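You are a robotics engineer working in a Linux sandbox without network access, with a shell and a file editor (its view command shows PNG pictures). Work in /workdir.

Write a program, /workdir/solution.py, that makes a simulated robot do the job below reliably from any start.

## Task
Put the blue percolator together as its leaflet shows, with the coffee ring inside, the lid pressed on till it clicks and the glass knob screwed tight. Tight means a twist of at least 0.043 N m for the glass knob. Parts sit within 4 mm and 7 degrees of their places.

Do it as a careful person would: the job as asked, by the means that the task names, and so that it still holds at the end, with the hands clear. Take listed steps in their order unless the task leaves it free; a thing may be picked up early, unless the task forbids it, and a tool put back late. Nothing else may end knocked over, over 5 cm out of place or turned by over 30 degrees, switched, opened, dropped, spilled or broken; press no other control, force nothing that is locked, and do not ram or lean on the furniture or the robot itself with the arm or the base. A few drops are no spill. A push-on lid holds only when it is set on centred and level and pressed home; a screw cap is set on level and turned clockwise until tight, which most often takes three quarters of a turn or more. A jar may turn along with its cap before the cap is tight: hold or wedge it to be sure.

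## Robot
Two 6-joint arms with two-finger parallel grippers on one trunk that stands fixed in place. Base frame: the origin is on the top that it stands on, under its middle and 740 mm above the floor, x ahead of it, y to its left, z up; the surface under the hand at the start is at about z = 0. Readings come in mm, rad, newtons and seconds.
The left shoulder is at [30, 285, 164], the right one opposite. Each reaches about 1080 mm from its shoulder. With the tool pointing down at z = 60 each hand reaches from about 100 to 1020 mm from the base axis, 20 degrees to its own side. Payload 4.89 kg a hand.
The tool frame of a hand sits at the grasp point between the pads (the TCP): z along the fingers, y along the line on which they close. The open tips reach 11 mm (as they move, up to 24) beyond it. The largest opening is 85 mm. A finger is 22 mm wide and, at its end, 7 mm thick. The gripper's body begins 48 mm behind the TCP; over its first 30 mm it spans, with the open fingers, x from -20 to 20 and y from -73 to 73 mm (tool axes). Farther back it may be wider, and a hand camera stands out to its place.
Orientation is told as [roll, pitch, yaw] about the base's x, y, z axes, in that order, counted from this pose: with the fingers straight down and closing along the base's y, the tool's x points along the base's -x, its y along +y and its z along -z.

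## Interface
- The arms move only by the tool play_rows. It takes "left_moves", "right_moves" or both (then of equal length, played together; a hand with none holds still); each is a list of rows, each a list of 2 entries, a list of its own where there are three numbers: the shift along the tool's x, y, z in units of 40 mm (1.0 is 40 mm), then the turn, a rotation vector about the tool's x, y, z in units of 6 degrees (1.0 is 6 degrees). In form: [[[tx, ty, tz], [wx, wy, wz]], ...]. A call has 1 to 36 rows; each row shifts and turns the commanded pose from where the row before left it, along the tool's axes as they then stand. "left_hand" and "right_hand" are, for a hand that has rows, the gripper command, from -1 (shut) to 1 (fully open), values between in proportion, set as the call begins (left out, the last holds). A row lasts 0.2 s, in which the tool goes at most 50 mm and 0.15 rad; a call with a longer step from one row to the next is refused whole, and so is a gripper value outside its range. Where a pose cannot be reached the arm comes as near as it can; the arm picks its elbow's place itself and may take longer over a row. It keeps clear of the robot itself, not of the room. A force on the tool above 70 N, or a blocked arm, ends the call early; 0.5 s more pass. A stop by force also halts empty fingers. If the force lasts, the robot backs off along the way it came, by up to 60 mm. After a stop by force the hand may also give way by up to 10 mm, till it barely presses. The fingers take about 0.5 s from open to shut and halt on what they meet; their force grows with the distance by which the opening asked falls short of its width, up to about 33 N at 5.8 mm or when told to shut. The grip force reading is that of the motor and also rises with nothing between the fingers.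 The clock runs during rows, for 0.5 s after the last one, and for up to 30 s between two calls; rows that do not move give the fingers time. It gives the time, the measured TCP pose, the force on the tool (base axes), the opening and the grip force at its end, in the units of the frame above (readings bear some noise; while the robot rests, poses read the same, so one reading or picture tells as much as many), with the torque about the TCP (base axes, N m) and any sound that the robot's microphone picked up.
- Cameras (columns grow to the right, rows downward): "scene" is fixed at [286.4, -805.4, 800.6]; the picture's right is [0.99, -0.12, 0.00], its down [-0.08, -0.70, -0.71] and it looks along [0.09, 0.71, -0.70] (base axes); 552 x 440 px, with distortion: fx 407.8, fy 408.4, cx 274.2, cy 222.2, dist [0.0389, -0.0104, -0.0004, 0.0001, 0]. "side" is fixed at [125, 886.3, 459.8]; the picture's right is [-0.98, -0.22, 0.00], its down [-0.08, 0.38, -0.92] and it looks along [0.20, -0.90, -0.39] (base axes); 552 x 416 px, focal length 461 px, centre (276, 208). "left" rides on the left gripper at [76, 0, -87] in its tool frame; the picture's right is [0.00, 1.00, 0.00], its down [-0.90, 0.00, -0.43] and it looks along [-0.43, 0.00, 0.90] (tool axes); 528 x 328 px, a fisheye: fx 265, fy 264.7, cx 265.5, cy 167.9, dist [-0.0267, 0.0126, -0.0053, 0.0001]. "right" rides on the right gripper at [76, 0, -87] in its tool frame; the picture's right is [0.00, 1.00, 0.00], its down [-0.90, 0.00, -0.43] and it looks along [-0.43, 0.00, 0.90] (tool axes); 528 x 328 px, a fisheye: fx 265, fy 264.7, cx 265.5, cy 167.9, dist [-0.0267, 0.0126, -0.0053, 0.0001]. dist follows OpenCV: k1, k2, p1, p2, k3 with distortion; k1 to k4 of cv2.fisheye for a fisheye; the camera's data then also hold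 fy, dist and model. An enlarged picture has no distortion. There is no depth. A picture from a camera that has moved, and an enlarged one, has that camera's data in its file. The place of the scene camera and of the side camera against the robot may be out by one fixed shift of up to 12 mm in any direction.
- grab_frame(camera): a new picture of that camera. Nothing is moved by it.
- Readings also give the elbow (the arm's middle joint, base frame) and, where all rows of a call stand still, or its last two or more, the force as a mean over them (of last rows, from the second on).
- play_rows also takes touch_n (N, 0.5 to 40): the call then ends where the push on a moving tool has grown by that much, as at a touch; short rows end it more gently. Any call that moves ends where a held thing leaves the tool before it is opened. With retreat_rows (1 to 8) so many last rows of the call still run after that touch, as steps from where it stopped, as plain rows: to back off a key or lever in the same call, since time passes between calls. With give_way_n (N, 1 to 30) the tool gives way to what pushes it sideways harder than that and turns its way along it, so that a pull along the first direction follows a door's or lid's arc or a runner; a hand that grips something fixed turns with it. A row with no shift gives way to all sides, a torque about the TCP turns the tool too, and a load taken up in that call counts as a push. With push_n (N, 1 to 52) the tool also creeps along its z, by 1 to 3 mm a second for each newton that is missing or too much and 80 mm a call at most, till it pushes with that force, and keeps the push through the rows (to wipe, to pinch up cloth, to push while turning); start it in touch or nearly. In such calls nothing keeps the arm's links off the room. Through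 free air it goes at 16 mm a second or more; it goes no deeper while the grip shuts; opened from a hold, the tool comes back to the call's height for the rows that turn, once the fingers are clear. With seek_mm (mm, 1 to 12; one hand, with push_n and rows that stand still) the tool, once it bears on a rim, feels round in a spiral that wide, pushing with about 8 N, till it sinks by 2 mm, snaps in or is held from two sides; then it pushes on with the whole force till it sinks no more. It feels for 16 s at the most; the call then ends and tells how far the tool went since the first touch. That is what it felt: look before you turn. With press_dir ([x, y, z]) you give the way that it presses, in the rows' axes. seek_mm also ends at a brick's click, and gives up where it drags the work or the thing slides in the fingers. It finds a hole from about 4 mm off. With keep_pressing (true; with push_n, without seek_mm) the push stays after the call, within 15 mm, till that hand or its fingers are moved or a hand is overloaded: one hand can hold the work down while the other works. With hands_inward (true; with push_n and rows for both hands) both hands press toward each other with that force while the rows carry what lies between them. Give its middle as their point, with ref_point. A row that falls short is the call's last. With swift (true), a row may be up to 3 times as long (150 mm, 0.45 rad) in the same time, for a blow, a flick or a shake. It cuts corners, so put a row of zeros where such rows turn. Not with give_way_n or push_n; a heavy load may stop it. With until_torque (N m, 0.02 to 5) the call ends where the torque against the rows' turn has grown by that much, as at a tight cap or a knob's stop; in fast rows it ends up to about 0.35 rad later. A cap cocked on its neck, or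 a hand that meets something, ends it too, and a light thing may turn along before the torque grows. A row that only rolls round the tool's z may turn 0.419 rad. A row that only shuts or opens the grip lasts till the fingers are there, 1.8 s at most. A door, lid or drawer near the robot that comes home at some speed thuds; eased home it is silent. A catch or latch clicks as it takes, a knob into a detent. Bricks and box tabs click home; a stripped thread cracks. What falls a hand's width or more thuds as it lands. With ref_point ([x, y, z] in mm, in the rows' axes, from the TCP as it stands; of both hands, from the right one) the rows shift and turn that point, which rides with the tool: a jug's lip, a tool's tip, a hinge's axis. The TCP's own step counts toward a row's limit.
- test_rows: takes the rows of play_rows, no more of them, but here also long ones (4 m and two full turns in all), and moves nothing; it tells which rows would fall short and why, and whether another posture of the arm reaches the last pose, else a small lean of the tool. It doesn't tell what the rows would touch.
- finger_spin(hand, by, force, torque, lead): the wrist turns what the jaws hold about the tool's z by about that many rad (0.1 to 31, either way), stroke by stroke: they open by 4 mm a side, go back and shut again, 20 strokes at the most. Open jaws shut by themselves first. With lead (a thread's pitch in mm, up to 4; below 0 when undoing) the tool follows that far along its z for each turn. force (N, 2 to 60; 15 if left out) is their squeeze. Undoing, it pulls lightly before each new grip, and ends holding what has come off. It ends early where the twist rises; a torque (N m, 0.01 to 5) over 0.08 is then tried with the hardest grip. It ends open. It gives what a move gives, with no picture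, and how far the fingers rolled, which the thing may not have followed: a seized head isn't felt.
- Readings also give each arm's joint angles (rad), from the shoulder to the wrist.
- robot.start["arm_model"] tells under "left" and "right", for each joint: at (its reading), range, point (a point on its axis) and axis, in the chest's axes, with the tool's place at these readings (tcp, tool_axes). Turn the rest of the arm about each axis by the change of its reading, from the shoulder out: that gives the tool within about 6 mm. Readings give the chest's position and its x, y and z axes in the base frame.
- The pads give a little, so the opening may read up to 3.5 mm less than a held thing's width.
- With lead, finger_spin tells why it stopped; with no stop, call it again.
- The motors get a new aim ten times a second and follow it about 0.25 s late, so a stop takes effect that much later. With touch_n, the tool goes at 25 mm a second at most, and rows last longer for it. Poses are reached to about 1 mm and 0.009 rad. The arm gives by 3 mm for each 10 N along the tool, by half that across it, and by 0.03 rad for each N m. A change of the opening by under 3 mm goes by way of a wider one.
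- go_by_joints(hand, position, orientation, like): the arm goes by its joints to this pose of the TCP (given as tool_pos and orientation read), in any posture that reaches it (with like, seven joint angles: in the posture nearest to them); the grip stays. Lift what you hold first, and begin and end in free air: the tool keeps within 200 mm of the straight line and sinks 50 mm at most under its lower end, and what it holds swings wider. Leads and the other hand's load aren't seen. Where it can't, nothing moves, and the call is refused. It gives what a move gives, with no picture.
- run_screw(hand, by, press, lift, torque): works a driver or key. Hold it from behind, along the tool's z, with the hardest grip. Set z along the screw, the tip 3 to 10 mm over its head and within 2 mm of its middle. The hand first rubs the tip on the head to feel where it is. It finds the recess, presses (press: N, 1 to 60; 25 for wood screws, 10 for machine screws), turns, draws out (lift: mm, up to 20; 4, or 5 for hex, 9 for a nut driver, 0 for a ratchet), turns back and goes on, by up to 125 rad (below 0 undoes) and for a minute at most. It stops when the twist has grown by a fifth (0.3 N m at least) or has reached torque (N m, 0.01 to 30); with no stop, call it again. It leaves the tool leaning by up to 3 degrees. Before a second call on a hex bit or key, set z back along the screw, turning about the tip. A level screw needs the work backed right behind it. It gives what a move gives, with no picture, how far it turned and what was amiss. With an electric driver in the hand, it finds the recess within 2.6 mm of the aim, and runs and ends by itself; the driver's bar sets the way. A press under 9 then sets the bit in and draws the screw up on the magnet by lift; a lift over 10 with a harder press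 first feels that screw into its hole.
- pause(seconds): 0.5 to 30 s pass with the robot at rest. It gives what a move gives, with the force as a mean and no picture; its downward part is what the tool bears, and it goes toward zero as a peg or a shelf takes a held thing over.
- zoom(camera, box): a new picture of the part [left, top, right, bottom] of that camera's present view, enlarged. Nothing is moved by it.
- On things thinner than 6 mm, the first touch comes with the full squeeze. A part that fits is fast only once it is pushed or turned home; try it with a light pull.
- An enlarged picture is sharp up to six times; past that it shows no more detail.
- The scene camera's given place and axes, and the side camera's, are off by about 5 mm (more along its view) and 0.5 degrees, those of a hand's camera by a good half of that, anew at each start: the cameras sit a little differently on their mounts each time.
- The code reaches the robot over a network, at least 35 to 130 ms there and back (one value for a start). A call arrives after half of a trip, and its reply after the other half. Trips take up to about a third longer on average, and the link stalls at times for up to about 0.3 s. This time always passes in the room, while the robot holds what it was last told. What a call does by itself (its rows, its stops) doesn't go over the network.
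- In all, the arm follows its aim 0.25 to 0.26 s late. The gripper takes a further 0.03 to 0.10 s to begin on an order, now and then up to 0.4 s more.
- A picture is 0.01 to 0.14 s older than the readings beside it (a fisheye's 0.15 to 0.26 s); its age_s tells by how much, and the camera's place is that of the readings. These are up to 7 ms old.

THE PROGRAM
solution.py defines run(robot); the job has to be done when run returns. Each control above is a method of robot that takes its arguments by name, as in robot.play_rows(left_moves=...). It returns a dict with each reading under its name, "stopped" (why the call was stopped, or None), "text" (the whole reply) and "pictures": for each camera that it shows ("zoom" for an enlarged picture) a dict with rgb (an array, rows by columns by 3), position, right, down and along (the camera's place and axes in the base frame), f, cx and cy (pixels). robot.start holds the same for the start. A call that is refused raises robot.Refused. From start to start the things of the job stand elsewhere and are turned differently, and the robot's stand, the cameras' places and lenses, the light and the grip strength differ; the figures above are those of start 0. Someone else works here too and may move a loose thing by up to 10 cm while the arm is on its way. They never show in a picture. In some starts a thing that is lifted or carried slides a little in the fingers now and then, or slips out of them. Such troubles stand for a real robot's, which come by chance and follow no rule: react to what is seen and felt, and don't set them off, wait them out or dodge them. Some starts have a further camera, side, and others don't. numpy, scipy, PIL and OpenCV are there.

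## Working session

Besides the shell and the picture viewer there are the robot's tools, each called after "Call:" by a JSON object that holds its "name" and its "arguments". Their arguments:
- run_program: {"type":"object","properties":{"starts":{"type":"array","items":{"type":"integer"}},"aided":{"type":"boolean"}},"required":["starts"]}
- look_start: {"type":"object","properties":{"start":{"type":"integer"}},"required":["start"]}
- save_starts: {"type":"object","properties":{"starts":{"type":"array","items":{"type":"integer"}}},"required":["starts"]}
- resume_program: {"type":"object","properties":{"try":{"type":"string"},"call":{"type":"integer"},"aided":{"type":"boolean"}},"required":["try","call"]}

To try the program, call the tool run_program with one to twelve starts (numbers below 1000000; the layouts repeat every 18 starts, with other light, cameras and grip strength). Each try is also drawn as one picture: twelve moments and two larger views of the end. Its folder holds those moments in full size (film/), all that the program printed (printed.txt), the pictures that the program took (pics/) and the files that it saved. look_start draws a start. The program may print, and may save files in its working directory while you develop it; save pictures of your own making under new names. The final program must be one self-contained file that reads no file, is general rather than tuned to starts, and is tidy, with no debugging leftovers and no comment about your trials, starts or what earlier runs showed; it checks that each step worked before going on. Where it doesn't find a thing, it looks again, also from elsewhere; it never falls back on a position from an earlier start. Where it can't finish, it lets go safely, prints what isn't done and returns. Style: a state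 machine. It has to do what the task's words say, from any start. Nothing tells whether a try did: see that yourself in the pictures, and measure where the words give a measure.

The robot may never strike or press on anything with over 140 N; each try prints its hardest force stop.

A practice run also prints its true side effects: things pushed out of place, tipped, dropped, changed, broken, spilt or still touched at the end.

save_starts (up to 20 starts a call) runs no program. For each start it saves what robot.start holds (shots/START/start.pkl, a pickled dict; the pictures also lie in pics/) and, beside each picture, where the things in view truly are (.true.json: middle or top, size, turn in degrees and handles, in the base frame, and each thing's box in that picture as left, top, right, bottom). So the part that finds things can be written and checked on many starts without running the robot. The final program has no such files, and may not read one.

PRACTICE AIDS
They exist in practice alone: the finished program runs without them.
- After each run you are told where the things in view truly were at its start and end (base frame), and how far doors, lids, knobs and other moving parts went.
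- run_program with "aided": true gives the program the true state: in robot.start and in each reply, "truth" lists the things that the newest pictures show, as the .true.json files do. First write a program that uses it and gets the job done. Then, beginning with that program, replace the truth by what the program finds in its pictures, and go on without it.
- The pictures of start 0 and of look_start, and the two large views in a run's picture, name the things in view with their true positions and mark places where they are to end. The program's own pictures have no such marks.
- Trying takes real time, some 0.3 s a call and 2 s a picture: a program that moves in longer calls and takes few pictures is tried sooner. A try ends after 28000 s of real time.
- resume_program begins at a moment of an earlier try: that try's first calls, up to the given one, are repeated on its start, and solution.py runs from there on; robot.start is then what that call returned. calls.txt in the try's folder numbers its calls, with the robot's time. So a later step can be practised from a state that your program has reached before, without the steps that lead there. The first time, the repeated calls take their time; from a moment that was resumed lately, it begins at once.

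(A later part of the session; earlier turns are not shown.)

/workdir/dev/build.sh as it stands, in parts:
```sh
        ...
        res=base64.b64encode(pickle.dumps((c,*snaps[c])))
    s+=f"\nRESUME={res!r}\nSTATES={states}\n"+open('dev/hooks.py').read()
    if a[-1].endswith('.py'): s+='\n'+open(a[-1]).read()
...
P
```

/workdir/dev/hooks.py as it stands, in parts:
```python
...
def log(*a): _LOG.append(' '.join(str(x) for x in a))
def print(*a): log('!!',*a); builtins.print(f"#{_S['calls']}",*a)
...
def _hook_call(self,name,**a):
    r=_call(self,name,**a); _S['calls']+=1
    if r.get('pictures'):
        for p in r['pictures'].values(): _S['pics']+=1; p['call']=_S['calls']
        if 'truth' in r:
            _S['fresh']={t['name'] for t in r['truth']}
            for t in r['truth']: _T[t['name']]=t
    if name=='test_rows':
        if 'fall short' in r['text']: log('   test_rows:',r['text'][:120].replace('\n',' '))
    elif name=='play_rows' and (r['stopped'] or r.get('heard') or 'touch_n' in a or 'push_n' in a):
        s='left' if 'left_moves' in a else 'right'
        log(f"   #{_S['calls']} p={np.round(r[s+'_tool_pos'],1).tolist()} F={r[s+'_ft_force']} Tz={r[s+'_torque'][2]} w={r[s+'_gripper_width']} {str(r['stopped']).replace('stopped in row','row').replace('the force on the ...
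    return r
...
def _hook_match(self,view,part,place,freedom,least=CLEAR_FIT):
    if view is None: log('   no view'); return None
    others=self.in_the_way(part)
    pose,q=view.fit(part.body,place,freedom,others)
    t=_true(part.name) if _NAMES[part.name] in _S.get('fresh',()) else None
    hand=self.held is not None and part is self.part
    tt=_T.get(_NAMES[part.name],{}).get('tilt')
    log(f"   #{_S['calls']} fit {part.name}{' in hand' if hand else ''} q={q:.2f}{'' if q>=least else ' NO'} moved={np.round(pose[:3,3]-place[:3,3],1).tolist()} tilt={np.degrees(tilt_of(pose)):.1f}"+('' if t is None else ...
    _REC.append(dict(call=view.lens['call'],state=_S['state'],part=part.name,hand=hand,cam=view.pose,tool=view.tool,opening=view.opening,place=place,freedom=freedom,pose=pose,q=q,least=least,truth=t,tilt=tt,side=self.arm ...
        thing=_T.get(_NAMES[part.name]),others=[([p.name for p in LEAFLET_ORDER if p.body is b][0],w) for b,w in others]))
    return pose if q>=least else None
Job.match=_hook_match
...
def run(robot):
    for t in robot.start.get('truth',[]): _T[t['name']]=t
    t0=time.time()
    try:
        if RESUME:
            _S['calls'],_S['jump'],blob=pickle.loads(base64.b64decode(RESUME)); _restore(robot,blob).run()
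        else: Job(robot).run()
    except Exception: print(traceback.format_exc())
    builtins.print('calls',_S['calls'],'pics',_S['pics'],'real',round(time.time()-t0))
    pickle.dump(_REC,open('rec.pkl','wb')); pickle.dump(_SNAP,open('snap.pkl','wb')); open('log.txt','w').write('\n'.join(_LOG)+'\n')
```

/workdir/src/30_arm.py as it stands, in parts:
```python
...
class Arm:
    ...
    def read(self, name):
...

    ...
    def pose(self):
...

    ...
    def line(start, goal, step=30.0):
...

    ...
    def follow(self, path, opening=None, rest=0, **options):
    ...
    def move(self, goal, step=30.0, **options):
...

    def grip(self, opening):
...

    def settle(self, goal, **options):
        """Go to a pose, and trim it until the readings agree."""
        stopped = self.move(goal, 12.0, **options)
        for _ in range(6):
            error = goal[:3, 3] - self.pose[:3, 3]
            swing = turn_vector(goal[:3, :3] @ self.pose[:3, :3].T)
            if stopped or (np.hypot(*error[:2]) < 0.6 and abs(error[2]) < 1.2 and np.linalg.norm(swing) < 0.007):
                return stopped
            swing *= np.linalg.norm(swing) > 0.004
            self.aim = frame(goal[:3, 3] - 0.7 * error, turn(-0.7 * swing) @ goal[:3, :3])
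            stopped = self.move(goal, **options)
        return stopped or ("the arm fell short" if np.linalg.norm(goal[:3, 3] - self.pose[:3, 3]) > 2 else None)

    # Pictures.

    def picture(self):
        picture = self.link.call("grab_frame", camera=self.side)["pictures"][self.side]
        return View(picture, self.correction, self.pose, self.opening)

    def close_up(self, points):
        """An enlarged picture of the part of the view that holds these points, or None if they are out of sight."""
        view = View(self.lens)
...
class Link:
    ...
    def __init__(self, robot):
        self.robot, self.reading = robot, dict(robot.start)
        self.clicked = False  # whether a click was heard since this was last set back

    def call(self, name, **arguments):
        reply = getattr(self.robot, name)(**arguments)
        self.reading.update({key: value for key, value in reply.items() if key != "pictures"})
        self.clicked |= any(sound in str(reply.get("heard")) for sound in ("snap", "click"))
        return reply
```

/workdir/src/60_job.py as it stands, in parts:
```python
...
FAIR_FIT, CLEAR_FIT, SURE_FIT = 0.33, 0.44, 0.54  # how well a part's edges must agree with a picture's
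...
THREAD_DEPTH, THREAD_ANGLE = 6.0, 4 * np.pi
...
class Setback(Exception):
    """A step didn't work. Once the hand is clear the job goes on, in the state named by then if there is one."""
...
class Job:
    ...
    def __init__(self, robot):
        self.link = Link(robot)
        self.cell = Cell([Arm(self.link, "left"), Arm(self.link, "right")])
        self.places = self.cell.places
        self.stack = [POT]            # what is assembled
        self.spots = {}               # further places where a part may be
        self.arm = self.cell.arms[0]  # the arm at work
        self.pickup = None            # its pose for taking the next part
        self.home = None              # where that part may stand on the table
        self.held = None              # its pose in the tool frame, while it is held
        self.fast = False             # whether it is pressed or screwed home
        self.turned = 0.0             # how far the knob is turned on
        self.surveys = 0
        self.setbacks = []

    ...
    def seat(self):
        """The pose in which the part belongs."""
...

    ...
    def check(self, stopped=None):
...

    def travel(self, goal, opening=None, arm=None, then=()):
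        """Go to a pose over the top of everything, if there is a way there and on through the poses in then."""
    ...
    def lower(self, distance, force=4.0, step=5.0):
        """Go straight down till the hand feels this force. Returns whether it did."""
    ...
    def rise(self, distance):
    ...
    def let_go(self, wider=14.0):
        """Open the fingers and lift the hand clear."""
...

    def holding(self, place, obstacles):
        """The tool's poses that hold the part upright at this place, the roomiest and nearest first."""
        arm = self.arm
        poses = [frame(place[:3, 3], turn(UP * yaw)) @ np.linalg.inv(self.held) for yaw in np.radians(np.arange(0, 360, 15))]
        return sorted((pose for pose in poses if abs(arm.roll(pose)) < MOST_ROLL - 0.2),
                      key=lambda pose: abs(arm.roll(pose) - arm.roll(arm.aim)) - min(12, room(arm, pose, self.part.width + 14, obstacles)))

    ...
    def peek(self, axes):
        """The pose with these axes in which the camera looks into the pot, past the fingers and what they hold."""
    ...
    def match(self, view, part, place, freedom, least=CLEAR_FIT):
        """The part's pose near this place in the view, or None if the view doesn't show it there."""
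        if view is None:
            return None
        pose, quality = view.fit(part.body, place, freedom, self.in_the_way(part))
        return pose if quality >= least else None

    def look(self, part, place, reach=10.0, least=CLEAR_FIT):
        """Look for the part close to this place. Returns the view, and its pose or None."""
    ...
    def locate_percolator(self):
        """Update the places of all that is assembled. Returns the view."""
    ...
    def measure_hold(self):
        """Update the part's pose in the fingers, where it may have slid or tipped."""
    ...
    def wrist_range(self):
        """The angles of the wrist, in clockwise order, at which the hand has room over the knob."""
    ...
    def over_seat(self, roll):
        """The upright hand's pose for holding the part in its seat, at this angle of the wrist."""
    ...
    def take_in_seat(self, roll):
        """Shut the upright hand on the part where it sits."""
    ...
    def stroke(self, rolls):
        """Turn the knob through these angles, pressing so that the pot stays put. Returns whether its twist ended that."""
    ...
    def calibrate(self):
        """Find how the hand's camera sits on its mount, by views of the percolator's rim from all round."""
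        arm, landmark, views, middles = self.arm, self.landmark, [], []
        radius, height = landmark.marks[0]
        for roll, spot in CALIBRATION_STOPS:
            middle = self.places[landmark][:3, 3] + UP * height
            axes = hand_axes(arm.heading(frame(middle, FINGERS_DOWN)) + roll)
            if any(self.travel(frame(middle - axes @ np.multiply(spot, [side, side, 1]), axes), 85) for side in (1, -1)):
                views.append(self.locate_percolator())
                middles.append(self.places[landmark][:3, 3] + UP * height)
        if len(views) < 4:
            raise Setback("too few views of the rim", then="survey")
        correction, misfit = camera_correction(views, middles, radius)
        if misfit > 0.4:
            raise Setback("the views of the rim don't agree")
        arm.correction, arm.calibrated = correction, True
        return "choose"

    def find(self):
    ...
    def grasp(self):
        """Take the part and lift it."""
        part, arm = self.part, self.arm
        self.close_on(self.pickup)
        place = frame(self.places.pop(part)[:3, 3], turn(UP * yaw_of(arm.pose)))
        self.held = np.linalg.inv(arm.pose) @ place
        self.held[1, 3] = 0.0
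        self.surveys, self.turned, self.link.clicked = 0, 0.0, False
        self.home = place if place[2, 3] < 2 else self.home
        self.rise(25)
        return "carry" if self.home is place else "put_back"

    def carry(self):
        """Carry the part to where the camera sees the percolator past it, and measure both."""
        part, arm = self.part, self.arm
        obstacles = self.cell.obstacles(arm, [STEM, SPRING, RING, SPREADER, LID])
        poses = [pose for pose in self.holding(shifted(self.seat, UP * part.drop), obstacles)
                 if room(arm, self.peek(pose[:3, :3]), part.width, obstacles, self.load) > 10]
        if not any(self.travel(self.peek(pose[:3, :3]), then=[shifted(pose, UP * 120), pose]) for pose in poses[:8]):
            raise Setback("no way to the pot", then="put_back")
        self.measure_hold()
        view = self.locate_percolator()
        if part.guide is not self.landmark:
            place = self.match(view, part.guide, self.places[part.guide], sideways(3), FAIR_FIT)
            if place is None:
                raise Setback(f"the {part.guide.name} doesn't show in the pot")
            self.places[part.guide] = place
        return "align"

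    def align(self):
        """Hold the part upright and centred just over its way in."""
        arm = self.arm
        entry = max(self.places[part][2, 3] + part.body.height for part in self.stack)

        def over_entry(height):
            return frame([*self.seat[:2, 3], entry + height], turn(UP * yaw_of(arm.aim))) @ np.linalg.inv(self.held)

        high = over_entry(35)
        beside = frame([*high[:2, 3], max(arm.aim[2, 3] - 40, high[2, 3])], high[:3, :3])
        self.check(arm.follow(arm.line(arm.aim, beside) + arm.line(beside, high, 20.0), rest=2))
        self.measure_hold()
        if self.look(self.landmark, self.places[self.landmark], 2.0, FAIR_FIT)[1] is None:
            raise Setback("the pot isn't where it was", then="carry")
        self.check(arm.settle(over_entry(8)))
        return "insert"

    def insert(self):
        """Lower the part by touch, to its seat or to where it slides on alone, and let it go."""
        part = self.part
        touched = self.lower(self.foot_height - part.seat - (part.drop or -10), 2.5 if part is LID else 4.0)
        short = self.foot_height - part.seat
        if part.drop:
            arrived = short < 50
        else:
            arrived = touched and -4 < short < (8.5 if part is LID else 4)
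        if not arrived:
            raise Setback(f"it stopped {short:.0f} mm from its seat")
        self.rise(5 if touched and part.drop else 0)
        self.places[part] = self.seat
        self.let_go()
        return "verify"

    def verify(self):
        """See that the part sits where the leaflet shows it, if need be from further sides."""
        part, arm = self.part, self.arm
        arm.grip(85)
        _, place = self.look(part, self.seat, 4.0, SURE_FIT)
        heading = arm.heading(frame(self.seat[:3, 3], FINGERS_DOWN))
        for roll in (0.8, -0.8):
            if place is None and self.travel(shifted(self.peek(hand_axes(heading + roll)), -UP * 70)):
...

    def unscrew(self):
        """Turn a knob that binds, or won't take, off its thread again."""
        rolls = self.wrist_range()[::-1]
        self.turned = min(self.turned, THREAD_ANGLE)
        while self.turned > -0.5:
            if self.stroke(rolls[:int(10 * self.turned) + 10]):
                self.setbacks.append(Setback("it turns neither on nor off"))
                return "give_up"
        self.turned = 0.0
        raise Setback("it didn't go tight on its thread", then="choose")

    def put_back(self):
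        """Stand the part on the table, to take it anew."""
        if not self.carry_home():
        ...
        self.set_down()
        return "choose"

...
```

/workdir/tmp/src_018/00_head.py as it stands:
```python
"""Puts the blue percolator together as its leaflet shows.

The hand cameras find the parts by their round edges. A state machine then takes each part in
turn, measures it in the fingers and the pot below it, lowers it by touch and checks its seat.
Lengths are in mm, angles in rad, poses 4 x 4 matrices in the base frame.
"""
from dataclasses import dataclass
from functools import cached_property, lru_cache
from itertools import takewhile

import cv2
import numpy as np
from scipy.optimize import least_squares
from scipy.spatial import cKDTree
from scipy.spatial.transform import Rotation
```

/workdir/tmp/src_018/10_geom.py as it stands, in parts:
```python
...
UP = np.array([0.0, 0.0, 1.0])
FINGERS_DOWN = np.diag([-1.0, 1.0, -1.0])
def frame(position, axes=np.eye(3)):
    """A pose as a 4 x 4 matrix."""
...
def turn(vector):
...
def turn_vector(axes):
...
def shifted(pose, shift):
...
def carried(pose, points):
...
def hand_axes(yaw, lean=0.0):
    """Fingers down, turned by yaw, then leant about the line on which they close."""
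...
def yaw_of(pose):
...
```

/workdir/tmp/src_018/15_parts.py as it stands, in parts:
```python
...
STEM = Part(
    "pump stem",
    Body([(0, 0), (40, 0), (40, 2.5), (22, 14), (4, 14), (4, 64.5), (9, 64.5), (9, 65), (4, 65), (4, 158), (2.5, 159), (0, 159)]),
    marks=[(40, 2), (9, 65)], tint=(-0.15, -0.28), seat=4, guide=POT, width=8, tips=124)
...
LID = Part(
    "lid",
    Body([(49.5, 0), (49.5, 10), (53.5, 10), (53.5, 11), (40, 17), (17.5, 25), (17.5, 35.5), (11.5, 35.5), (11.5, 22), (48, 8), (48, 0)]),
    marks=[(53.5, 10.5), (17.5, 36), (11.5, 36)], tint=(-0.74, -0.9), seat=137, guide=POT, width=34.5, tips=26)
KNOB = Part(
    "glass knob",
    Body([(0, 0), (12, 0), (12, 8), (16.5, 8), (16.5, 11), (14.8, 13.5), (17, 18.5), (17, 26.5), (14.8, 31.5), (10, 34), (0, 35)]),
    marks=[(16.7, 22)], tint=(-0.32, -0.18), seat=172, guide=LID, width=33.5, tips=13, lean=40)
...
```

```bash
cd /workdir; sed -n '/correction/,/choose basket/p' runs/020_start43/log.txt | cut -c1-170 | head -40; echo; sed -n '/grasp pump/,/choose basket/p' runs/020_start47/log.txt | cut -c1-170 | tail -32 | head -0; sed -n '/carry spring/,/choose lid/p' runs/020_start47/log.txt | grep -v "t=" | cut -c1-150
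```

```text
   correction [-0.77  3.98 -1.55] [ 0.06  0.3  -0.32] misfit 0.098
#42 t=74 choose pump stem
    left lean 0 roll -0.1
#44 t=81 find pump stem
   #45 fit pump stem q=0.76 moved=[0.1, -1.2, 0.0] tilt=0.0 err=[0.1, -1.2, 0.0] true tilt 0
#45 t=81 approach pump stem
   #47 fit pump stem q=0.75 moved=[-0.1, 0.1, 0.0] tilt=0.0 err=[0.0, -1.2, 0.0] true tilt 0
#49 t=85 grasp pump stem
   #50 p=[103.7, 104.7, 146.6] F=[0.2, -0.8, -0.1] Tz=0.02 w=31.8 None 
#52 t=90 carry pump stem
   #55 fit pump stem in hand q=0.84 moved=[-0.3, -0.4, -1.3] tilt=0.1 err=[0.6, -0.9, -1.5] true tilt 0
   #56 fit pot q=0.89 moved=[-0.7, 3.3, 0.0] tilt=0.0 err=[-1.1, -1.1, 0.0] true tilt 0
#56 t=96 align pump stem
   #58 fit pump stem in hand q=0.82 moved=[-0.2, -0.0, 0.0] tilt=0.2 err=[-0.2, -1.5, -1.0] true tilt 0
   #59 fit pot q=0.76 moved=[0.2, -0.3, 0.0] tilt=0.0 err=[-0.9, -1.3, 0.0] true tilt 0
#63 t=103 insert pump stem
   #64 p=[291.8, -113.7, 150.7] F=[0.0, -0.6, 1.0] Tz=-0.02 w=7.7 row 32 (left hand): TOUCH as was asked; the comman 
#66 t=114 verify pump stem
   #68 fit pump stem q=0.86 moved=[-0.2, -0.9, 0.0] tilt=0.0 err=[0.4, -0.8, 0.0] true tilt 0
#68 t=116 choose spring
    left lean 0 roll -0.3
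#70 t=121 find spring
   #71 fit spring q=0.62 moved=[0.6, 1.0, 0.0] tilt=0.0 err=[0.6, -1.0, 0.0] true tilt 0
#71 t=121 approach spring
   #73 fit spring q=0.57 moved=[0.1, -0.6, 0.0] tilt=0.0 err=[0.7, -1.6, 0.0] true tilt 0
#75 t=127 grasp spring
   #76 p=[313.2, -1.6, 25.9] F=[0.3, 0.4, 0.3] Tz=-0.01 w=39.2 None 
#78 t=132 carry spring
   #81 fit spring in hand q=0.68 moved=[0.0, -0.0, -0.3] tilt=0.4 err=[0.0, -1.6, -0.2] true tilt 0
   #82 fit pot q=0.86 moved=[-0.1, -0.4, 0.0] tilt=0.0 err=[-1.1, -1.4, 0.0] true tilt 0
   #82 fit pump stem q=0.76 moved=[-0.3, 0.0, 0.0] tilt=0.0 err=[0.1, -1.2, 0.0] true tilt 0
#82 t=136 align spring
   #84 fit spring in hand q=0.59 moved=[0.0, -0.0, -0.3] tilt=0.4 err=[0.8, -1.0, -1.1] true tilt 0
   #85 fit pot q=0.73 moved=[0.4, 0.1, 0.0] tilt=0.0 err=[-0.7, -1.4, 0.0] true tilt 0
#87 t=143 insert spring
   #88 p=[291.0, -114.2, 120.4] F=[-0.5, 0.2, 1.1] Tz=-0.04 w=14.2 None 
#90 t=151 verify spring
   #92 fit spring q=0.69 moved=[-0.5, 1.4, 0.0] tilt=0.0 err=[-0.4, -0.8, 0.0] true tilt 0
#92 t=153 choose basket
   correction [-0.04 -2.53  3.44] [ 0.04  0.07 -0.08] misfit 0.108

   #91 p=[388.1, -142.9, 120.4] F=[0.4, 0.2, 0.1] Tz=-0.01 w=15.1 None 
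    left lean 0 roll -0.1
   #103 p=[465.9, 226.8, 49.0] F=[0.4, -0.4, 0.9] Tz=0.02 w=34.7 None 
   #114 p=[385.6, -142.9, 133.8] F=[-0.1, 0.1, 1.0] Tz=0.0 w=14.8 row 20 (left hand): TOUCH as was asked; the comman 
    left lean 0 roll -0.1
   #126 p=[354.6, 563.7, 23.3] F=[0.3, -0.3, -0.2] Tz=0.01 w=85.2 None 
   #139 p=[385.9, -141.9, 150.0] F=[1.3, 0.6, -1.0] Tz=0.02 w=59.7 None 
    left lean 0 roll -0.1
   #150 p=[277.3, 56.0, 29.9] F=[1.0, 0.3, -0.2] Tz=-0.04 w=45.6 None 
   #163 p=[388.0, -141.4, 159.8] F=[-0.4, -0.1, 0.4] Tz=-0.04 w=21.8 row 11 (left hand): TOUCH as was asked; the comman 
```

```bash
cd /workdir; python3 - <<'E'
def sub(f,old,new,n=1):
    s=open(f).read(); assert s.count(old)>=1,(f,old); assert n!=1 or s.count(old)==1,(f,old,s.count(old)); open(f,'w').write(s.replace(old,new))
sub('src/00_head.py','from dataclasses','import re\nfrom dataclasses')
A='src/30_arm.py'
s=open(A).read()
sub(A,s[s.index("    def settle("):s.index("    # Pictures.")],'''    def settle(self, goal, point=np.zeros(3), **options):
        """Go to a pose, and trim it until the readings agree at this point of the tool frame."""
        stopped, wanted = self.move(goal, 12.0, **options), goal @ frame(point)
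        for _ in range(6):
            error = wanted[:3, 3] - carried(self.pose, point)
            swing = turn_vector(goal[:3, :3] @ self.pose[:3, :3].T)
            if stopped or (np.hypot(*error[:2]) < 0.6 and abs(error[2]) < 1.2 and np.linalg.norm(swing) < 0.007):
                return stopped
            swing *= np.linalg.norm(swing) > 0.004
            self.aim = frame(wanted[:3, 3] - 0.7 * error, turn(-0.7 * swing) @ goal[:3, :3]) @ frame(-point)
            stopped = self.move(goal, **options)
        return stopped or ("the arm fell short" if np.linalg.norm(goal[:3, 3] - self.pose[:3, 3]) > 2.5 else None)

''')
sub(A,'''  # whether a click was heard since this was last set back''','''  # whether the lid was heard to click, and not to pop up since''')
sub(A,'''        self.clicked |= any(sound in str(reply.get("heard")) for sound in ("snap", "click"))
''','''        for sound in re.findall("snap|click|pop", str(reply.get("heard"))):
            self.clicked = sound != "pop"
''')
J='src/60_job.py'
sub(J,'''        self.fast = False             # whether it is pressed or screwed home
''','')
sub(J,'''        return pose if quality >= least else None''','''        return pose if quality >= (least if self.arm.calibrated else 0.65 * least) else None''')
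sub(J,'''    def holding(self, place''','''    def over_middle(self, height, aside=0.0):
        """The tool's pose that holds the part upright at this height over its seat, or that far aside from the camera."""
        return frame([*self.seat[:2, 3], height], turn(UP * yaw_of(self.arm.aim))) @ frame([aside, 0, 0]) @ np.linalg.inv(self.held)

    def centre(self, height):
        self.check(self.arm.settle(self.over_middle(height), self.held[:3, 3]))

    def holding(self, place''')
sub(J,'''        arm.correction, arm.calibrated = correction, True
''','''        arm.correction, arm.calibrated = correction, True
        self.locate_percolator()
''')
sub(J,'''        self.surveys, self.turned, self.link.clicked = 0, 0.0, False
''','''        self.surveys, self.turned = 0, 0.0
        self.link.clicked &= part is KNOB
''')
sub(J,'''"""Carry the part to where the camera sees the percolator past it, and measure both."""''','''"""Carry the part to where the camera sees the percolator past it, and measure where the part is to go."""''')
sub(J,'''        self.measure_hold()
        view = self.locate_percolator()''','''        view = self.locate_percolator()''')
s=open(J).read()
sub(J,s[s.index("    def align(self)"):s.index("    def unscrew(self)")],'''    def align(self):
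        """Measure the part in the fingers, and hold it upright and centred just over its way in."""
        arm = self.arm
        entry = max(self.places[part][2, 3] + part.body.height for part in self.stack)
        high = self.over_middle(entry + 35, 15.0 * (self.part is LID))
        beside = frame([*high[:2, 3], max(arm.aim[2, 3] - 40, high[2, 3])], high[:3, :3])
        self.check(arm.follow(arm.line(arm.aim, beside) + arm.line(beside, high, 20.0), rest=2))
        self.measure_hold()
        if self.look(self.landmark, self.places[self.landmark], 2.0, FAIR_FIT)[1] is None:
            raise Setback("the pot isn't where it was", then="carry")
        self.centre(entry + 8)
        return "insert"

    def insert(self):
        """Lower the part by touch, to its seat or to where it slides on alone, and let it go."""
        part = self.part
        if part is STEM and not self.lower(self.foot_height - part.seat - 10):  # nothing guides it on its long way down
            self.centre(part.seat + 10)
        touched = self.lower(self.foot_height - part.seat - (part.drop or -10), 2.5 if part is LID else 4.0)
        short = self.foot_height - part.seat
        if part.drop:
            arrived = short < 50
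        else:
            arrived = touched and -4 < short < (8.5 if part is LID else 4)
        if not arrived:
            raise Setback(f"it stopped {short:.0f} mm from its seat")
        self.rise(5 if touched and part.drop else 0)
        self.places[part] = self.seat
        self.let_go()
        return "verify"

    def verify(self):
        """See that the part sits where the leaflet shows it, if need be from further sides."""
        part, arm = self.part, self.arm
        fastened = self.turned > 0 or (part is LID and self.link.clicked)
        least = CLEAR_FIT if fastened else SURE_FIT
        arm.grip(85)
        _, place = self.look(part, self.seat, 4.0, least)
        heading = arm.heading(frame(self.seat[:3, 3], FINGERS_DOWN))
        for roll in (0.8, -0.8):
            if place is None and self.travel(shifted(self.peek(hand_axes(heading + roll)), -UP * 70)):
                _, place = self.look(part, self.seat, 8.0, least)
        if place is None:
            self.places.pop(part, None)
            raise Setback("it doesn't show in its seat", then="survey")
        off_centre, self.places[part] = np.linalg.norm(place[:3, 3] - self.seat[:3, 3]), place
        if off_centre > (2.0 if part is STEM else 3.0) and not (part.drop or fastened):
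            raise Setback("it sits off centre", then="choose")
        return {LID: "press", KNOB: "screw"}.get(part, "advance")

    def press(self):
        """Take the lid again as it lies level on the rim, or the knob on it, and press it home till it clicks."""
        part, arm = self.part, self.arm
        self.take_in_seat(arm.roll(arm.aim))
        for force in (20.0, 32.0):
            self.lower(16, force, 1.0)
            if self.link.clicked:
                self.rise(0.25 * arm.read("ft_force")[2])
                self.let_go()
                return "advance" if part is LID else "screw"
        if part is LID:
            self.held = np.linalg.inv(self.over_seat(arm.roll(arm.pose))) @ frame(self.places.pop(LID)[:3, 3], turn(UP * yaw_of(arm.pose)))
        raise Setback("the lid didn't click", then="put_back" if part is LID else "press")

    def screw(self):
        """Turn the knob clockwise in strokes till it is tight, and try that with a fresh grip."""
        rolls, tight = self.wrist_range(), False
        while self.link.clicked and not tight and self.turned < 2.5 * THREAD_ANGLE:
            tight = self.stroke(rolls) and self.stroke(list(np.linspace(rolls[0], rolls[0] - 0.6, 19)))
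        if not self.link.clicked:
            raise Setback("the lid popped up", then="press")
        return "advance" if tight and self.turned > 0.7 * THREAD_ANGLE else "unscrew"

''')
sub(J,'''    def put_back(self):''','''    def advance(self):
        """Count the part as done."""
        self.stack.append(self.part)
        self.setbacks, self.surveys = [], 0
        return "finish" if KNOB in self.stack else "choose"

    def put_back(self):''')
sub('dev/hooks.py',"{'' if q>=least else ' NO'}","{'' if q>=least*(1 if self.arm.calibrated else .65) else ' NO'}")
sub('dev/hooks.py',"    return pose if q>=least else None","    return pose if q>=least*(1 if self.arm.calibrated else .65) else None")
sub('dev/hooks.py',"""    elif name=='play_rows' and (""","""    elif name!='play_rows' and r.get('heard'): log('   heard',name,r['heard'])
    elif name=='play_rows' and (""")
sub('dev/hooks.py',"""    builtins.print('calls'""","""    builtins.print('sounds',' '.join(re.findall('snap|pop|thud|crack',' '.join(_LOG))),'calls'""")
E
dev/build.sh dev
```

```text
(no output)
```

Call:
{"name": "run_program", "arguments": {"starts": [48,43,47,37,38,40,41,44], "aided": true}}

```text
start 48: the program ran to its end; ended at 525 s after 313 calls; force stops 0; side effects: none; picture: runs/021_start48/film.png
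truly, at the start (base frame, mm): enamel percolator pot middle [339.0, -77.0, 73.0], turned 99.0 degrees; pump stem middle [199.0, 155.0, 80.0], turned 147.0 degrees; basket spring middle [452.0, 189.0, 8.0], turned 9.0 degrees; coffee basket middle [365.0, 106.0, 23.0], turned 103.0 degrees; coffee filter ring middle [311.0, 397.0, 13.0], turned 154.0 degrees; spreader plate middle [158.0, -6.0, 9.0], turned -128.0 degrees; percolator lid middle [372.0, -270.0, 18.0], turned -11.0 degrees; glass knob middle [118.0, -312.0, 18.0], turned 62.0 degrees; percolator leaflet middle [649.0, -25.0, 133.0], turned -90.0 degrees
truly, at the end (base frame, mm): enamel percolator pot middle [337.0, -77.0, 73.0], turned 93.0 degrees; pump stem middle [340.0, -91.0, 84.0], turned 122.0 degrees; basket spring middle [341.0, -91.0, 77.0], turned -58.0 degrees; coffee basket middle [340.0, -91.0, 107.0], turned 82.0 degrees; coffee filter ring middle [342.0, -92.0, 101.0], turned 90.0 degrees; spreader plate middle [340.0, -91.0, 139.0], turned -118.0 degrees; percolator lid middle [338.0, -91.0, 155.0], turned 12.0 degrees; glass knob middle [338.0, -91.0, 184.0], turned 58.0 degrees; percolator leaflet middle [649.0, -25.0, 133.0], turned -90.0 degrees; red knob middle [270.0, 760.0, 14.0], turned -155.0 degrees; red knob middle [355.0, 760.0, 14.0], turned -40.0 degrees; burner cap middle [440.0, 760.0, 8.0], turned -90.0 degrees; small grate middle [270.0, 890.0, 21.0], turned -92.0 degrees
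#226 glass knob, approach: the arm fell short
sounds snap calls 313 pics 68 real 915

start 43: the program ran to its end; ended at 507 s after 322 calls; force stops 0; side effects: none; picture: runs/021_start43/film.png
truly, at the start (base frame, mm): enamel percolator pot middle [306.0, -114.0, 73.0], turned -9.0 degrees; pump stem middle [104.0, 106.0, 80.0], turned -99.0 degrees; basket spring middle [312.0, 0.0, 8.0], turned 58.0 degrees; coffee basket middle [93.0, 248.0, 23.0], turned -105.0 degrees; coffee filter ring middle [279.0, 83.0, 13.0], turned 138.0 degrees; spreader plate middle [-22.0, -243.0, 9.0], turned -54.0 degrees; percolator lid middle [218.0, -448.0, 18.0], turned -63.0 degrees; glass knob middle [200.0, -289.0, 18.0], turned -99.0 degrees; percolator leaflet middle [534.0, -101.0, 133.0], turned -87.0 degrees
truly, at the end (base frame, mm): enamel percolator pot middle [305.0, -112.0, 73.0], turned -12.0 degrees; pump stem middle [292.0, -107.0, 84.0], turned -102.0 degrees; basket spring middle [293.0, -107.0, 77.0], turned 13.0 degrees; coffee basket middle [292.0, -107.0, 107.0], turned -83.0 degrees; coffee filter ring middle [292.0, -107.0, 101.0], turned 121.0 degrees; spreader plate middle [292.0, -107.0, 139.0], turned -117.0 degrees; percolator lid middle [291.0, -109.0, 155.0], turned 7.0 degrees; glass knob middle [291.0, -109.0, 184.0], turned -72.0 degrees; percolator leaflet middle [534.0, -101.0, 133.0], turned -87.0 degrees; red knob middle [255.0, 760.0, 14.0], turned -40.0 degrees; burner cap middle [340.0, 760.0, 8.0], turned -90.0 degrees; red knob middle [170.0, 760.0, 14.0], turned -155.0 degrees; small grate middle [340.0, 890.0, 21.0], turned -88.0 degrees
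#100 basket, approach: the arm fell short
#102 basket, recover: the arm fell short
sounds snap calls 322 pics 69 real 932

start 47: the program ran to its end; ended at 590 s after 345 calls; force stops 0; side effects: none; picture: runs/021_start47/film.png
truly, at the start (base frame, mm): enamel percolator pot middle [390.0, -158.0, 73.0], turned -69.0 degrees; pump stem middle [334.0, 363.0, 80.0], turned -112.0 degrees; basket spring middle [298.0, 441.0, 8.0], turned 78.0 degrees; coffee basket middle [465.0, 226.0, 23.0], turned 164.0 degrees; coffee filter ring middle [353.0, 564.0, 13.0], turned -93.0 degrees; spreader plate middle [275.0, 57.0, 9.0], turned 129.0 degrees; percolator lid middle [196.0, -227.0, 18.0], turned -37.0 degrees; glass knob middle [211.0, -356.0, 18.0], turned 89.0 degrees; percolator leaflet middle [643.0, 182.0, 133.0], turned -89.0 degrees
truly, at the end (base frame, mm): enamel percolator pot middle [393.0, -154.0, 73.0], turned -77.0 degrees; pump stem middle [389.0, -141.0, 84.0], turned -178.0 degrees; coffee basket middle [389.0, -140.0, 107.0], turned 122.0 degrees; coffee filter ring middle [390.0, -141.0, 101.0], turned 155.0 degrees; spreader plate middle [389.0, -140.0, 139.0], turned 117.0 degrees; percolator lid middle [389.0, -140.0, 155.0], turned -45.0 degrees; glass knob middle [389.0, -140.0, 184.0], turned 111.0 degrees; red knob middle [270.0, 860.0, 14.0], turned -155.0 degrees; red knob middle [355.0, 860.0, 14.0], turned -40.0 degrees
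#138 coffee ring, carry: it slipped out of the fingers
sounds thud snap calls 345 pics 76 real 1055

start 37: the program ran to its end; ended at 580 s after 360 calls; force stops 0; side effects: none; picture: runs/021_start37/film.png
truly, at the start (base frame, mm): enamel percolator pot middle [376.0, 129.0, 73.0], turned 113.0 degrees; pump stem middle [250.0, 395.0, 80.0], turned -64.0 degrees; basket spring middle [188.0, 131.0, 8.0], turned 122.0 degrees; coffee basket middle [493.0, 464.0, 23.0], turned 51.0 degrees; coffee filter ring middle [147.0, 244.0, 13.0], turned 51.0 degrees; spreader plate middle [143.0, -244.0, 9.0], turned -98.0 degrees; percolator lid middle [414.0, -300.0, 18.0], turned -23.0 degrees; glass knob middle [325.0, -66.0, 18.0], turned 165.0 degrees; percolator leaflet middle [640.0, 120.0, 133.0], turned -93.0 degrees
truly, at the end (base frame, mm): enamel percolator pot middle [376.0, 131.0, 73.0], turned 110.0 degrees; pump stem middle [381.0, 119.0, 84.0], turned -129.0 degrees; coffee basket middle [381.0, 120.0, 107.0], turned 4.0 degrees; coffee filter ring middle [381.0, 119.0, 101.0], turned 40.0 degrees; spreader plate middle [381.0, 120.0, 139.0], turned -86.0 degrees; percolator lid middle [380.0, 119.0, 155.0], turned 20.0 degrees; glass knob middle [380.0, 119.0, 184.0], turned 178.0 degrees; percolator leaflet middle [640.0, 120.0, 133.0], turned -93.0 degrees; red knob middle [270.0, 860.0, 14.0], turned -155.0 degrees; red knob middle [355.0, 860.0, 14.0], turned -40.0 degrees
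#137 coffee ring, grasp: it slipped out of the fingers
#234 lid, approach: it isn't where it was
sounds snap calls 360 pics 84 real 1037

start 38: the program ran to its end; ended at 612 s after 375 calls; force stops 0; side effects: none; picture: runs/021_start38/film.png
truly, at the start (base frame, mm): enamel percolator pot middle [271.0, -50.0, 73.0], turned 162.0 degrees; pump stem middle [247.0, 361.0, 80.0], turned -48.0 degrees; basket spring middle [201.0, 181.0, 8.0], turned -125.0 degrees; coffee basket middle [387.0, 326.0, 23.0], turned 77.0 degrees; coffee filter ring middle [382.0, 151.0, 13.0], turned 12.0 degrees; spreader plate middle [228.0, -311.0, 9.0], turned 111.0 degrees; percolator lid middle [324.0, -491.0, 18.0], turned 167.0 degrees; glass knob middle [431.0, -86.0, 18.0], turned -20.0 degrees; percolator leaflet middle [630.0, 30.0, 133.0], turned -94.0 degrees
truly, at the end (base frame, mm): enamel percolator pot middle [274.0, -47.0, 73.0], turned 163.0 degrees; pump stem middle [288.0, -50.0, 84.0], turned -121.0 degrees; coffee basket middle [288.0, -50.0, 107.0], turned 12.0 degrees; coffee filter ring middle [286.0, -51.0, 101.0], turned -19.0 degrees; spreader plate middle [288.0, -50.0, 139.0], turned 152.0 degrees; percolator lid middle [288.0, -51.0, 156.0], turned -102.0 degrees; glass knob middle [288.0, -51.0, 189.0], turned 60.0 degrees; red knob middle [270.0, 760.0, 14.0], turned -155.0 degrees; red knob middle [355.0, 760.0, 14.0], turned -40.0 degrees; burner cap middle [440.0, 760.0, 8.0], turned -90.0 degrees; percolator leaflet middle [630.0, 30.0, 133.0], turned -94.0 degrees; small grate middle [270.0, 890.0, 21.0], turned -92.0 degrees
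#259 glass knob, screw: the lid popped up
#269 glass knob, press: the lid didn't click
#282 glass knob, press: the lid didn't click
#293 glass knob, press: the lid didn't click
#304 glass knob, press: the lid didn't click
#315 glass knob, press: the lid didn't click
#326 glass knob, press: the lid didn't click
#336 glass knob, press: the lid didn't click
#348 glass knob, press: the lid didn't click
#361 glass knob, press: the lid didn't click
#372 glass knob, press: the lid didn't click
#372 Not done: glass knob. The glass knob: the lid didn't click.
sounds snap pop pop calls 375 pics 74 real 1138

start 40: the program ran to its end; ended at 510 s after 309 calls; force stops 0; side effects: none; picture: runs/021_start40/film.png
truly, at the start (base frame, mm): enamel percolator pot middle [169.0, -66.0, 73.0], turned -13.0 degrees; pump stem middle [224.0, 128.0, 80.0], turned -48.0 degrees; basket spring middle [394.0, 253.0, 8.0], turned -121.0 degrees; coffee basket middle [252.0, 303.0, 23.0], turned 28.0 degrees; coffee filter ring middle [343.0, 79.0, 13.0], turned -128.0 degrees; spreader plate middle [199.0, -273.0, 9.0], turned -6.0 degrees; percolator lid middle [336.0, -298.0, 18.0], turned -79.0 degrees; glass knob middle [320.0, -107.0, 18.0], turned 57.0 degrees; percolator leaflet middle [599.0, -25.0, 133.0], turned -90.0 degrees
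truly, at the end (base frame, mm): enamel percolator pot middle [168.0, -66.0, 73.0], turned -16.0 degrees; pump stem middle [153.0, -62.0, 84.0], turned -37.0 degrees; basket spring middle [152.0, -62.0, 77.0], turned -139.0 degrees; coffee basket middle [153.0, -62.0, 107.0], turned -7.0 degrees; coffee filter ring middle [153.0, -62.0, 101.0], turned -135.0 degrees; spreader plate middle [152.0, -62.0, 139.0], turned 37.0 degrees; percolator lid middle [154.0, -62.0, 155.0], turned -20.0 degrees; glass knob middle [154.0, -62.0, 184.0], turned 84.0 degrees; red knob middle [305.0, 760.0, 14.0], turned -40.0 degrees; red knob middle [220.0, 760.0, 14.0], turned -155.0 degrees; burner cap middle [390.0, 760.0, 8.0], turned -90.0 degrees; small grate middle [390.0, 890.0, 21.0], turned -88.0 degrees; small grate middle [220.0, 890.0, 21.0], turned -92.0 degrees
sounds snap calls 309 pics 67 real 881

start 41: the program ran to its end; ended at 532 s after 319 calls; force stops 0; side effects: none; picture: runs/021_start41/film.png
truly, at the start (base frame, mm): enamel percolator pot middle [300.0, -12.0, 73.0], turned -94.0 degrees; pump stem middle [131.0, 80.0, 80.0], turned 89.0 degrees; basket spring middle [159.0, -14.0, 8.0], turned 40.0 degrees; coffee basket middle [422.0, 218.0, 23.0], turned -43.0 degrees; coffee filter ring middle [231.0, 250.0, 13.0], turned -44.0 degrees; spreader plate middle [435.0, 0.0, 9.0], turned 97.0 degrees; percolator lid middle [340.0, -202.0, 18.0], turned 114.0 degrees; glass knob middle [158.0, -145.0, 18.0], turned -158.0 degrees; percolator leaflet middle [599.0, 25.0, 133.0], turned -90.0 degrees
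truly, at the end (base frame, mm): enamel percolator pot middle [298.0, -6.0, 73.0], turned -102.0 degrees; pump stem middle [301.0, 8.0, 84.0], turned 97.0 degrees; basket spring middle [301.0, 9.0, 77.0], turned 56.0 degrees; coffee basket middle [300.0, 8.0, 107.0], turned -78.0 degrees; coffee filter ring middle [300.0, 9.0, 101.0], turned -83.0 degrees; spreader plate middle [300.0, 8.0, 139.0], turned 75.0 degrees; percolator lid middle [301.0, 8.0, 155.0], turned 152.0 degrees; glass knob middle [301.0, 8.0, 184.0], turned -166.0 degrees; percolator leaflet middle [599.0, 25.0, 133.0], turned -90.0 degrees; red knob middle [220.0, 810.0, 14.0], turned -155.0 degrees; burner cap middle [390.0, 810.0, 8.0], turned -90.0 degrees
#175 lid, approach: it isn't where it was
sounds snap calls 319 pics 72 real 902

start 44: the program ran to its end; ended at 532 s after 335 calls; force stops 0; side effects: none; picture: runs/021_start44/film.png
truly, at the start (base frame, mm): enamel percolator pot middle [262.0, 26.0, 73.0], turned -85.0 degrees; pump stem middle [95.0, 177.0, 80.0], turned 66.0 degrees; basket spring middle [424.0, 221.0, 8.0], turned -157.0 degrees; coffee basket middle [410.0, 124.0, 23.0], turned 90.0 degrees; coffee filter ring middle [266.0, 299.0, 13.0], turned 114.0 degrees; spreader plate middle [263.0, -297.0, 9.0], turned 114.0 degrees; percolator lid middle [425.0, -341.0, 18.0], turned -51.0 degrees; glass knob middle [335.0, -475.0, 18.0], turned -164.0 degrees; percolator leaflet middle [648.0, -10.0, 133.0], turned -90.0 degrees
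truly, at the end (base frame, mm): enamel percolator pot middle [261.0, 26.0, 73.0], turned -85.0 degrees; pump stem middle [261.0, 40.0, 84.0], turned 67.0 degrees; basket spring middle [260.0, 39.0, 77.0], turned -167.0 degrees; coffee basket middle [260.0, 40.0, 107.0], turned 70.0 degrees; coffee filter ring middle [260.0, 40.0, 101.0], turned 82.0 degrees; spreader plate middle [260.0, 40.0, 139.0], turned 173.0 degrees; percolator lid middle [260.0, 41.0, 156.0], turned 10.0 degrees; glass knob middle [260.0, 41.0, 191.0], turned -74.0 degrees; red knob middle [270.0, 760.0, 14.0], turned -155.0 degrees; red knob middle [355.0, 760.0, 14.0], turned -40.0 degrees; burner cap middle [440.0, 760.0, 8.0], turned -90.0 degrees; small grate middle [270.0, 890.0, 21.0], turned -92.0 degrees
#244 glass knob, screw: the lid popped up
#254 glass knob, press: the lid didn't click
#260 glass knob, press: the arm fell short
#264 glass knob, screw: the lid popped up
#274 glass knob, press: the lid didn't click
#285 glass knob, press: the lid didn't click
#287 glass knob, recover: the arm fell short
#291 glass knob, screw: the lid popped up
#303 glass knob, press: the lid didn't click
#317 glass knob, press: the lid didn't click
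#332 glass knob, press: the lid didn't click
#332 Not done: glass knob. The glass knob: the lid didn't click.
sounds snap pop pop pop pop calls 335 pics 73 real 934
```

```bash
cd /workdir; for s in 38 44; do echo == $s; sed -n '/insert lid/,$p' runs/021_start$s/log.txt | cut -c1-175 | head -62; done
```

```text
== 38
#208 t=340 insert lid
   #209 p=[286.6, -52.6, 187.7] F=[-0.8, 0.3, 1.3] Tz=0.02 w=35.1 row 9 (right hand): TOUCH as was asked; the comman 
   #210 p=[286.6, -52.6, 187.6] F=[0.1, -0.4, -0.5] Tz=0.0 w=49.0 None snap
#211 t=346 verify lid
   #213 fit lid q=0.77 moved=[-0.1, 0.2, 0.0] tilt=0.0 err=[1.0, 1.1, -1.0] true tilt 0
#213 t=348 press lid
   #216 fit lid q=0.63 moved=[0.0, -0.3, 0.0] tilt=0.0 err=[1.0, 0.8, -1.0] true tilt 0
   #218 p=[288.4, -51.1, 185.5] F=[-0.5, -0.5, 0.2] Tz=0.04 w=59.7 None 
   #220 p=[288.4, -51.5, 186.1] F=[-0.2, -0.5, 0.7] Tz=0.03 w=35.0 row 9 (right hand): TOUCH as was asked; the comman 
#223 t=362 advance lid
#223 t=362 choose glass knob
    right lean 0 roll 0.1
#225 t=367 find glass knob
   #226 fit glass knob q=0.68 moved=[-0.4, 1.8, 0.0] tilt=0.0 err=[0.6, 1.8, 0.0] true tilt 0
#226 t=367 approach glass knob
   #228 fit glass knob q=0.68 moved=[0.0, -0.4, 0.0] tilt=0.0 err=[0.6, 1.4, 0.0] true tilt 0
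#231 t=374 grasp glass knob
   #232 p=[430.7, -84.2, 36.4] F=[-1.0, 0.0, -0.2] Tz=0.01 w=57.7 None 
#234 t=379 carry glass knob
   #237 fit lid q=0.80 moved=[-0.3, -0.4, 0.0] tilt=0.0 err=[0.7, 1.4, -1.0] true tilt 0
#237 t=383 align glass knob
   #239 fit glass knob in hand q=0.76 moved=[0.3, 0.6, -0.4] tilt=0.2 err=[0.6, 1.2, 0.2] true tilt 1
   #240 fit lid q=0.71 moved=[0.5, 0.3, 0.0] tilt=0.0 err=[1.2, 1.7, -1.0] true tilt 0
#242 t=390 insert glass knob
   #243 p=[286.8, -52.6, 210.2] F=[-0.2, 0.5, -0.2] Tz=0.0 w=33.3 row 3 (right hand): TOUCH as was asked; the comman 
#245 t=394 verify glass knob
   #247 fit glass knob q=0.62 moved=[0.2, 0.3, 0.0] tilt=0.0 err=[0.8, 1.6, -1.0] true tilt 0
#247 t=396 screw glass knob
   #250 fit lid q=0.73 moved=[-1.5, -0.4, 0.0] tilt=0.0 err=[0.2, 0.9, -1.0] true tilt 0
   #252 p=[286.3, -51.7, 206.8] F=[-0.3, -0.7, -1.0] Tz=0.0 w=58.1 None 
   #253 p=[286.4, -51.9, 207.2] F=[-0.6, -0.1, 0.3] Tz=0.02 w=33.6 None pop
   #254 p=[286.7, -51.8, 206.3] F=[0.2, -1.6, 9.6] Tz=0.01 w=33.6 None 
   #255 p=[287.0, -51.6, 205.6] F=[-1.4, -1.9, 9.4] Tz=0.0 w=33.6 None 
   #256 p=[286.7, -51.7, 204.8] F=[1.6, -0.1, 9.2] Tz=0.03 w=33.6 None 
   #257 p=[286.6, -51.6, 204.7] F=[1.4, 0.7, 9.0] Tz=-0.01 w=33.6 None 
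!! glass knob, screw: the lid popped up
#259 t=426 recover glass knob
#261 t=429 press glass knob
   #264 fit lid q=0.81 moved=[0.3, 1.0, 0.0] tilt=0.0 err=[-0.5, 0.9, -1.0] true tilt 0
   #266 p=[286.4, -50.9, 205.5] F=[-0.1, 0.3, 0.4] Tz=0.01 w=57.8 None 
   #268 p=[286.7, -51.2, 205.9] F=[-0.2, -1.3, 4.5] Tz=0.0 w=33.7 row 8 (right hand): TOUCH as was asked; the comman 
   #269 p=[286.8, -51.1, 205.4] F=[0.0, -1.3, 6.5] Tz=0.0 w=33.7 row 15 (right hand): TOUCH as was asked; the comma 
!! glass knob, press: the lid didn't click
#269 t=442 recover glass knob
#271 t=446 press glass knob
   #274 fit lid q=0.78 moved=[0.0, -0.4, 0.0] tilt=0.0 err=[0.5, 0.5, -1.0] true tilt 0
   #279 p=[286.5, -51.2, 205.6] F=[0.0, 0.5, -0.3] Tz=-0.01 w=58.0 None 
   #281 p=[287.0, -51.1, 204.3] F=[-0.7, -1.4, 0.2] Tz=0.02 w=33.7 row 8 (right hand): TOUCH as was asked; the comman 
   #282 p=[287.3, -50.8, 205.6] F=[-0.9, -1.2, 5.1] Tz=0.04 w=33.7 row 14 (right hand): TOUCH as was asked; the comma 
!! glass knob, press: the lid didn't click
#282 t=462 recover glass knob
#284 t=465 press glass knob
   #287 fit lid q=0.79 moved=[0.2, 0.3, 0.0] tilt=0.0 err=[-0.3, 0.8, -1.0] true tilt 0
   #290 p=[287.3, -51.0, 204.9] F=[0.3, 0.9, 0.8] Tz=0.01 w=58.0 None 
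   #292 p=[287.0, -51.0, 205.2] F=[-0.8, -0.1, 4.9] Tz=0.0 w=33.4 row 9 (right hand): TOUCH as was asked; the comman 
   #293 p=[287.3, -50.7, 205.0] F=[-0.4, -0.3, 5.5] Tz=0.0 w=33.4 row 15 (right hand): TOUCH as was asked; the comma 
!! glass knob, press: the lid didn't click
#293 t=479 recover glass knob
#295 t=484 press glass knob
   #298 fit lid q=0.80 moved=[0.3, 0.1, 0.0] tilt=0.0 err=[-0.0, -0.1, -1.0] true tilt 0
   #301 p=[287.0, -51.3, 204.8] F=[-0.4, -0.7, 0.2] Tz=0.0 w=57.9 None 
   #303 p=[287.2, -50.9, 203.9] F=[0.5, 0.4, 0.7] Tz=0.03 w=33.7 row 8 (right hand): TOUCH as was asked; the comman 
== 44
#202 t=327 insert lid
   #203 p=[262.2, 40.6, 187.0] F=[0.2, 0.2, 0.7] Tz=0.0 w=34.7 row 9 (right hand): TOUCH as was asked; the comman 
   #204 p=[261.7, 40.1, 186.8] F=[0.3, -0.3, -0.1] Tz=0.02 w=48.9 None snap
#205 t=333 verify lid
   #207 fit lid q=0.79 moved=[0.3, -0.1, 0.0] tilt=0.0 err=[0.9, 0.4, -1.0] true tilt 0
#207 t=334 press lid
   #210 fit lid q=0.77 moved=[0.1, 0.1, 0.0] tilt=0.0 err=[1.0, 0.5, -1.0] true tilt 0
   #213 p=[261.6, 40.7, 185.5] F=[0.4, -1.0, -0.6] Tz=-0.02 w=58.5 None 
   #215 p=[261.4, 40.2, 185.9] F=[0.8, -0.7, -0.1] Tz=0.04 w=35.0 row 10 (right hand): TOUCH as was asked; the comma 
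#217 t=348 advance lid
#217 t=348 choose glass knob
    right lean 0 roll -0.1
#219 t=355 find glass knob
   #220 fit glass knob q=0.58 moved=[4.0, 7.0, 0.0] tilt=0.0 err=[1.0, 0.0, 0.0] true tilt 0
#220 t=355 choose glass knob
    right lean 0 roll -0.1
#222 t=358 find glass knob
   #223 fit glass knob q=0.55 moved=[-0.2, -0.2, 0.0] tilt=0.0 err=[0.8, -0.1, 0.0] true tilt 0
#223 t=358 approach glass knob
   #225 fit glass knob q=0.55 moved=[0.2, -0.5, 0.0] tilt=0.0 err=[1.1, -0.6, 0.0] true tilt 0
#228 t=365 grasp glass knob
   #229 p=[335.7, -475.5, 36.6] F=[0.0, 0.1, 0.0] Tz=0.01 w=57.8 None 
#231 t=370 carry glass knob
   #234 fit lid q=0.77 moved=[-0.8, -0.8, 0.0] tilt=0.0 err=[0.2, 0.7, -1.0] true tilt 0
#234 t=377 align glass knob
   #236 fit glass knob in hand q=0.59 moved=[0.8, 0.2, -1.3] tilt=0.2 err=[1.9, 1.1, -1.1] true tilt 0
   #237 fit lid q=0.78 moved=[0.5, 0.5, 0.0] tilt=0.0 err=[0.7, 1.2, -1.0] true tilt 0
#239 t=384 insert glass knob
   #240 p=[261.0, 39.5, 210.6] F=[0.3, 0.8, -0.2] Tz=0.01 w=33.8 row 4 (right hand): TOUCH as was asked; the comman pop
#242 t=388 verify glass knob
   #244 fit glass knob q=0.61 moved=[0.1, 0.6, 0.0] tilt=0.0 err=[1.3, 1.4, -2.0] true tilt 0
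#244 t=390 screw glass knob
!! glass knob, screw: the lid popped up
#244 t=390 recover glass knob
#245 t=393 press glass knob
   #248 fit lid q=0.89 moved=[-0.8, 0.0, 0.0] tilt=0.0 err=[0.5, 0.7, -1.0] true tilt 0
   #251 p=[259.9, 40.0, 208.5] F=[-0.9, -0.1, 0.4] Tz=-0.01 w=57.3 None 
   #253 p=[260.2, 40.5, 208.7] F=[-0.4, -0.4, 5.5] Tz=0.01 w=33.6 row 9 (right hand): TOUCH as was asked; the comman 
   #254 p=[260.2, 40.4, 205.1] F=[-2.7, -2.0, 32.1] Tz=-0.04 w=33.6 None 
!! glass knob, press: the lid didn't click
#254 t=407 recover glass knob
#256 t=411 press glass knob
   #259 fit lid q=0.85 moved=[0.1, 0.8, 0.0] tilt=0.0 err=[1.5, 0.5, -1.0] true tilt 0
!! glass knob, press: the arm fell short
#260 t=415 recover glass knob
#262 t=418 verify glass knob
   #264 fit glass knob q=0.64 moved=[0.5, 0.7, 0.0] tilt=0.0 err=[2.1, 1.1, -2.0] true tilt 0
#264 t=420 screw glass knob
!! glass knob, screw: the lid popped up
#264 t=420 recover glass knob
#265 t=422 press glass knob
   #268 fit lid q=0.87 moved=[-0.2, -0.1, 0.0] tilt=0.0 err=[1.3, 0.4, -1.0] true tilt 0
   #271 p=[259.7, 40.2, 208.0] F=[0.6, 0.6, 0.4] Tz=-0.02 w=58.2 None 
   #273 p=[260.0, 40.0, 206.8] F=[-0.7, 0.6, -0.1] Tz=-0.04 w=33.8 row 9 (right hand): TOUCH as was asked; the comman 
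   #274 p=[260.2, 40.1, 207.7] F=[-0.7, -0.5, 4.1] Tz=-0.01 w=33.8 row 16 (right hand): TOUCH as was asked; the comma 
!! glass knob, press: the lid didn't click
#274 t=436 recover glass knob
#276 t=440 press glass knob
   #279 fit lid q=0.85 moved=[0.6, 0.1, 0.0] tilt=0.0 err=[0.9, 0.5, -1.0] true tilt 0
   #282 p=[260.4, 40.3, 208.0] F=[0.6, 0.7, -0.2] Tz=-0.03 w=58.2 None 
   #284 p=[260.7, 40.6, 208.1] F=[-1.1, -1.5, 4.5] Tz=-0.02 w=33.6 row 11 (right hand): TOUCH as was asked; the comma 
   #285 p=[261.3, 41.5, 204.4] F=[-3.8, -4.9, 32.6] Tz=-0.04 w=33.6 None 
```

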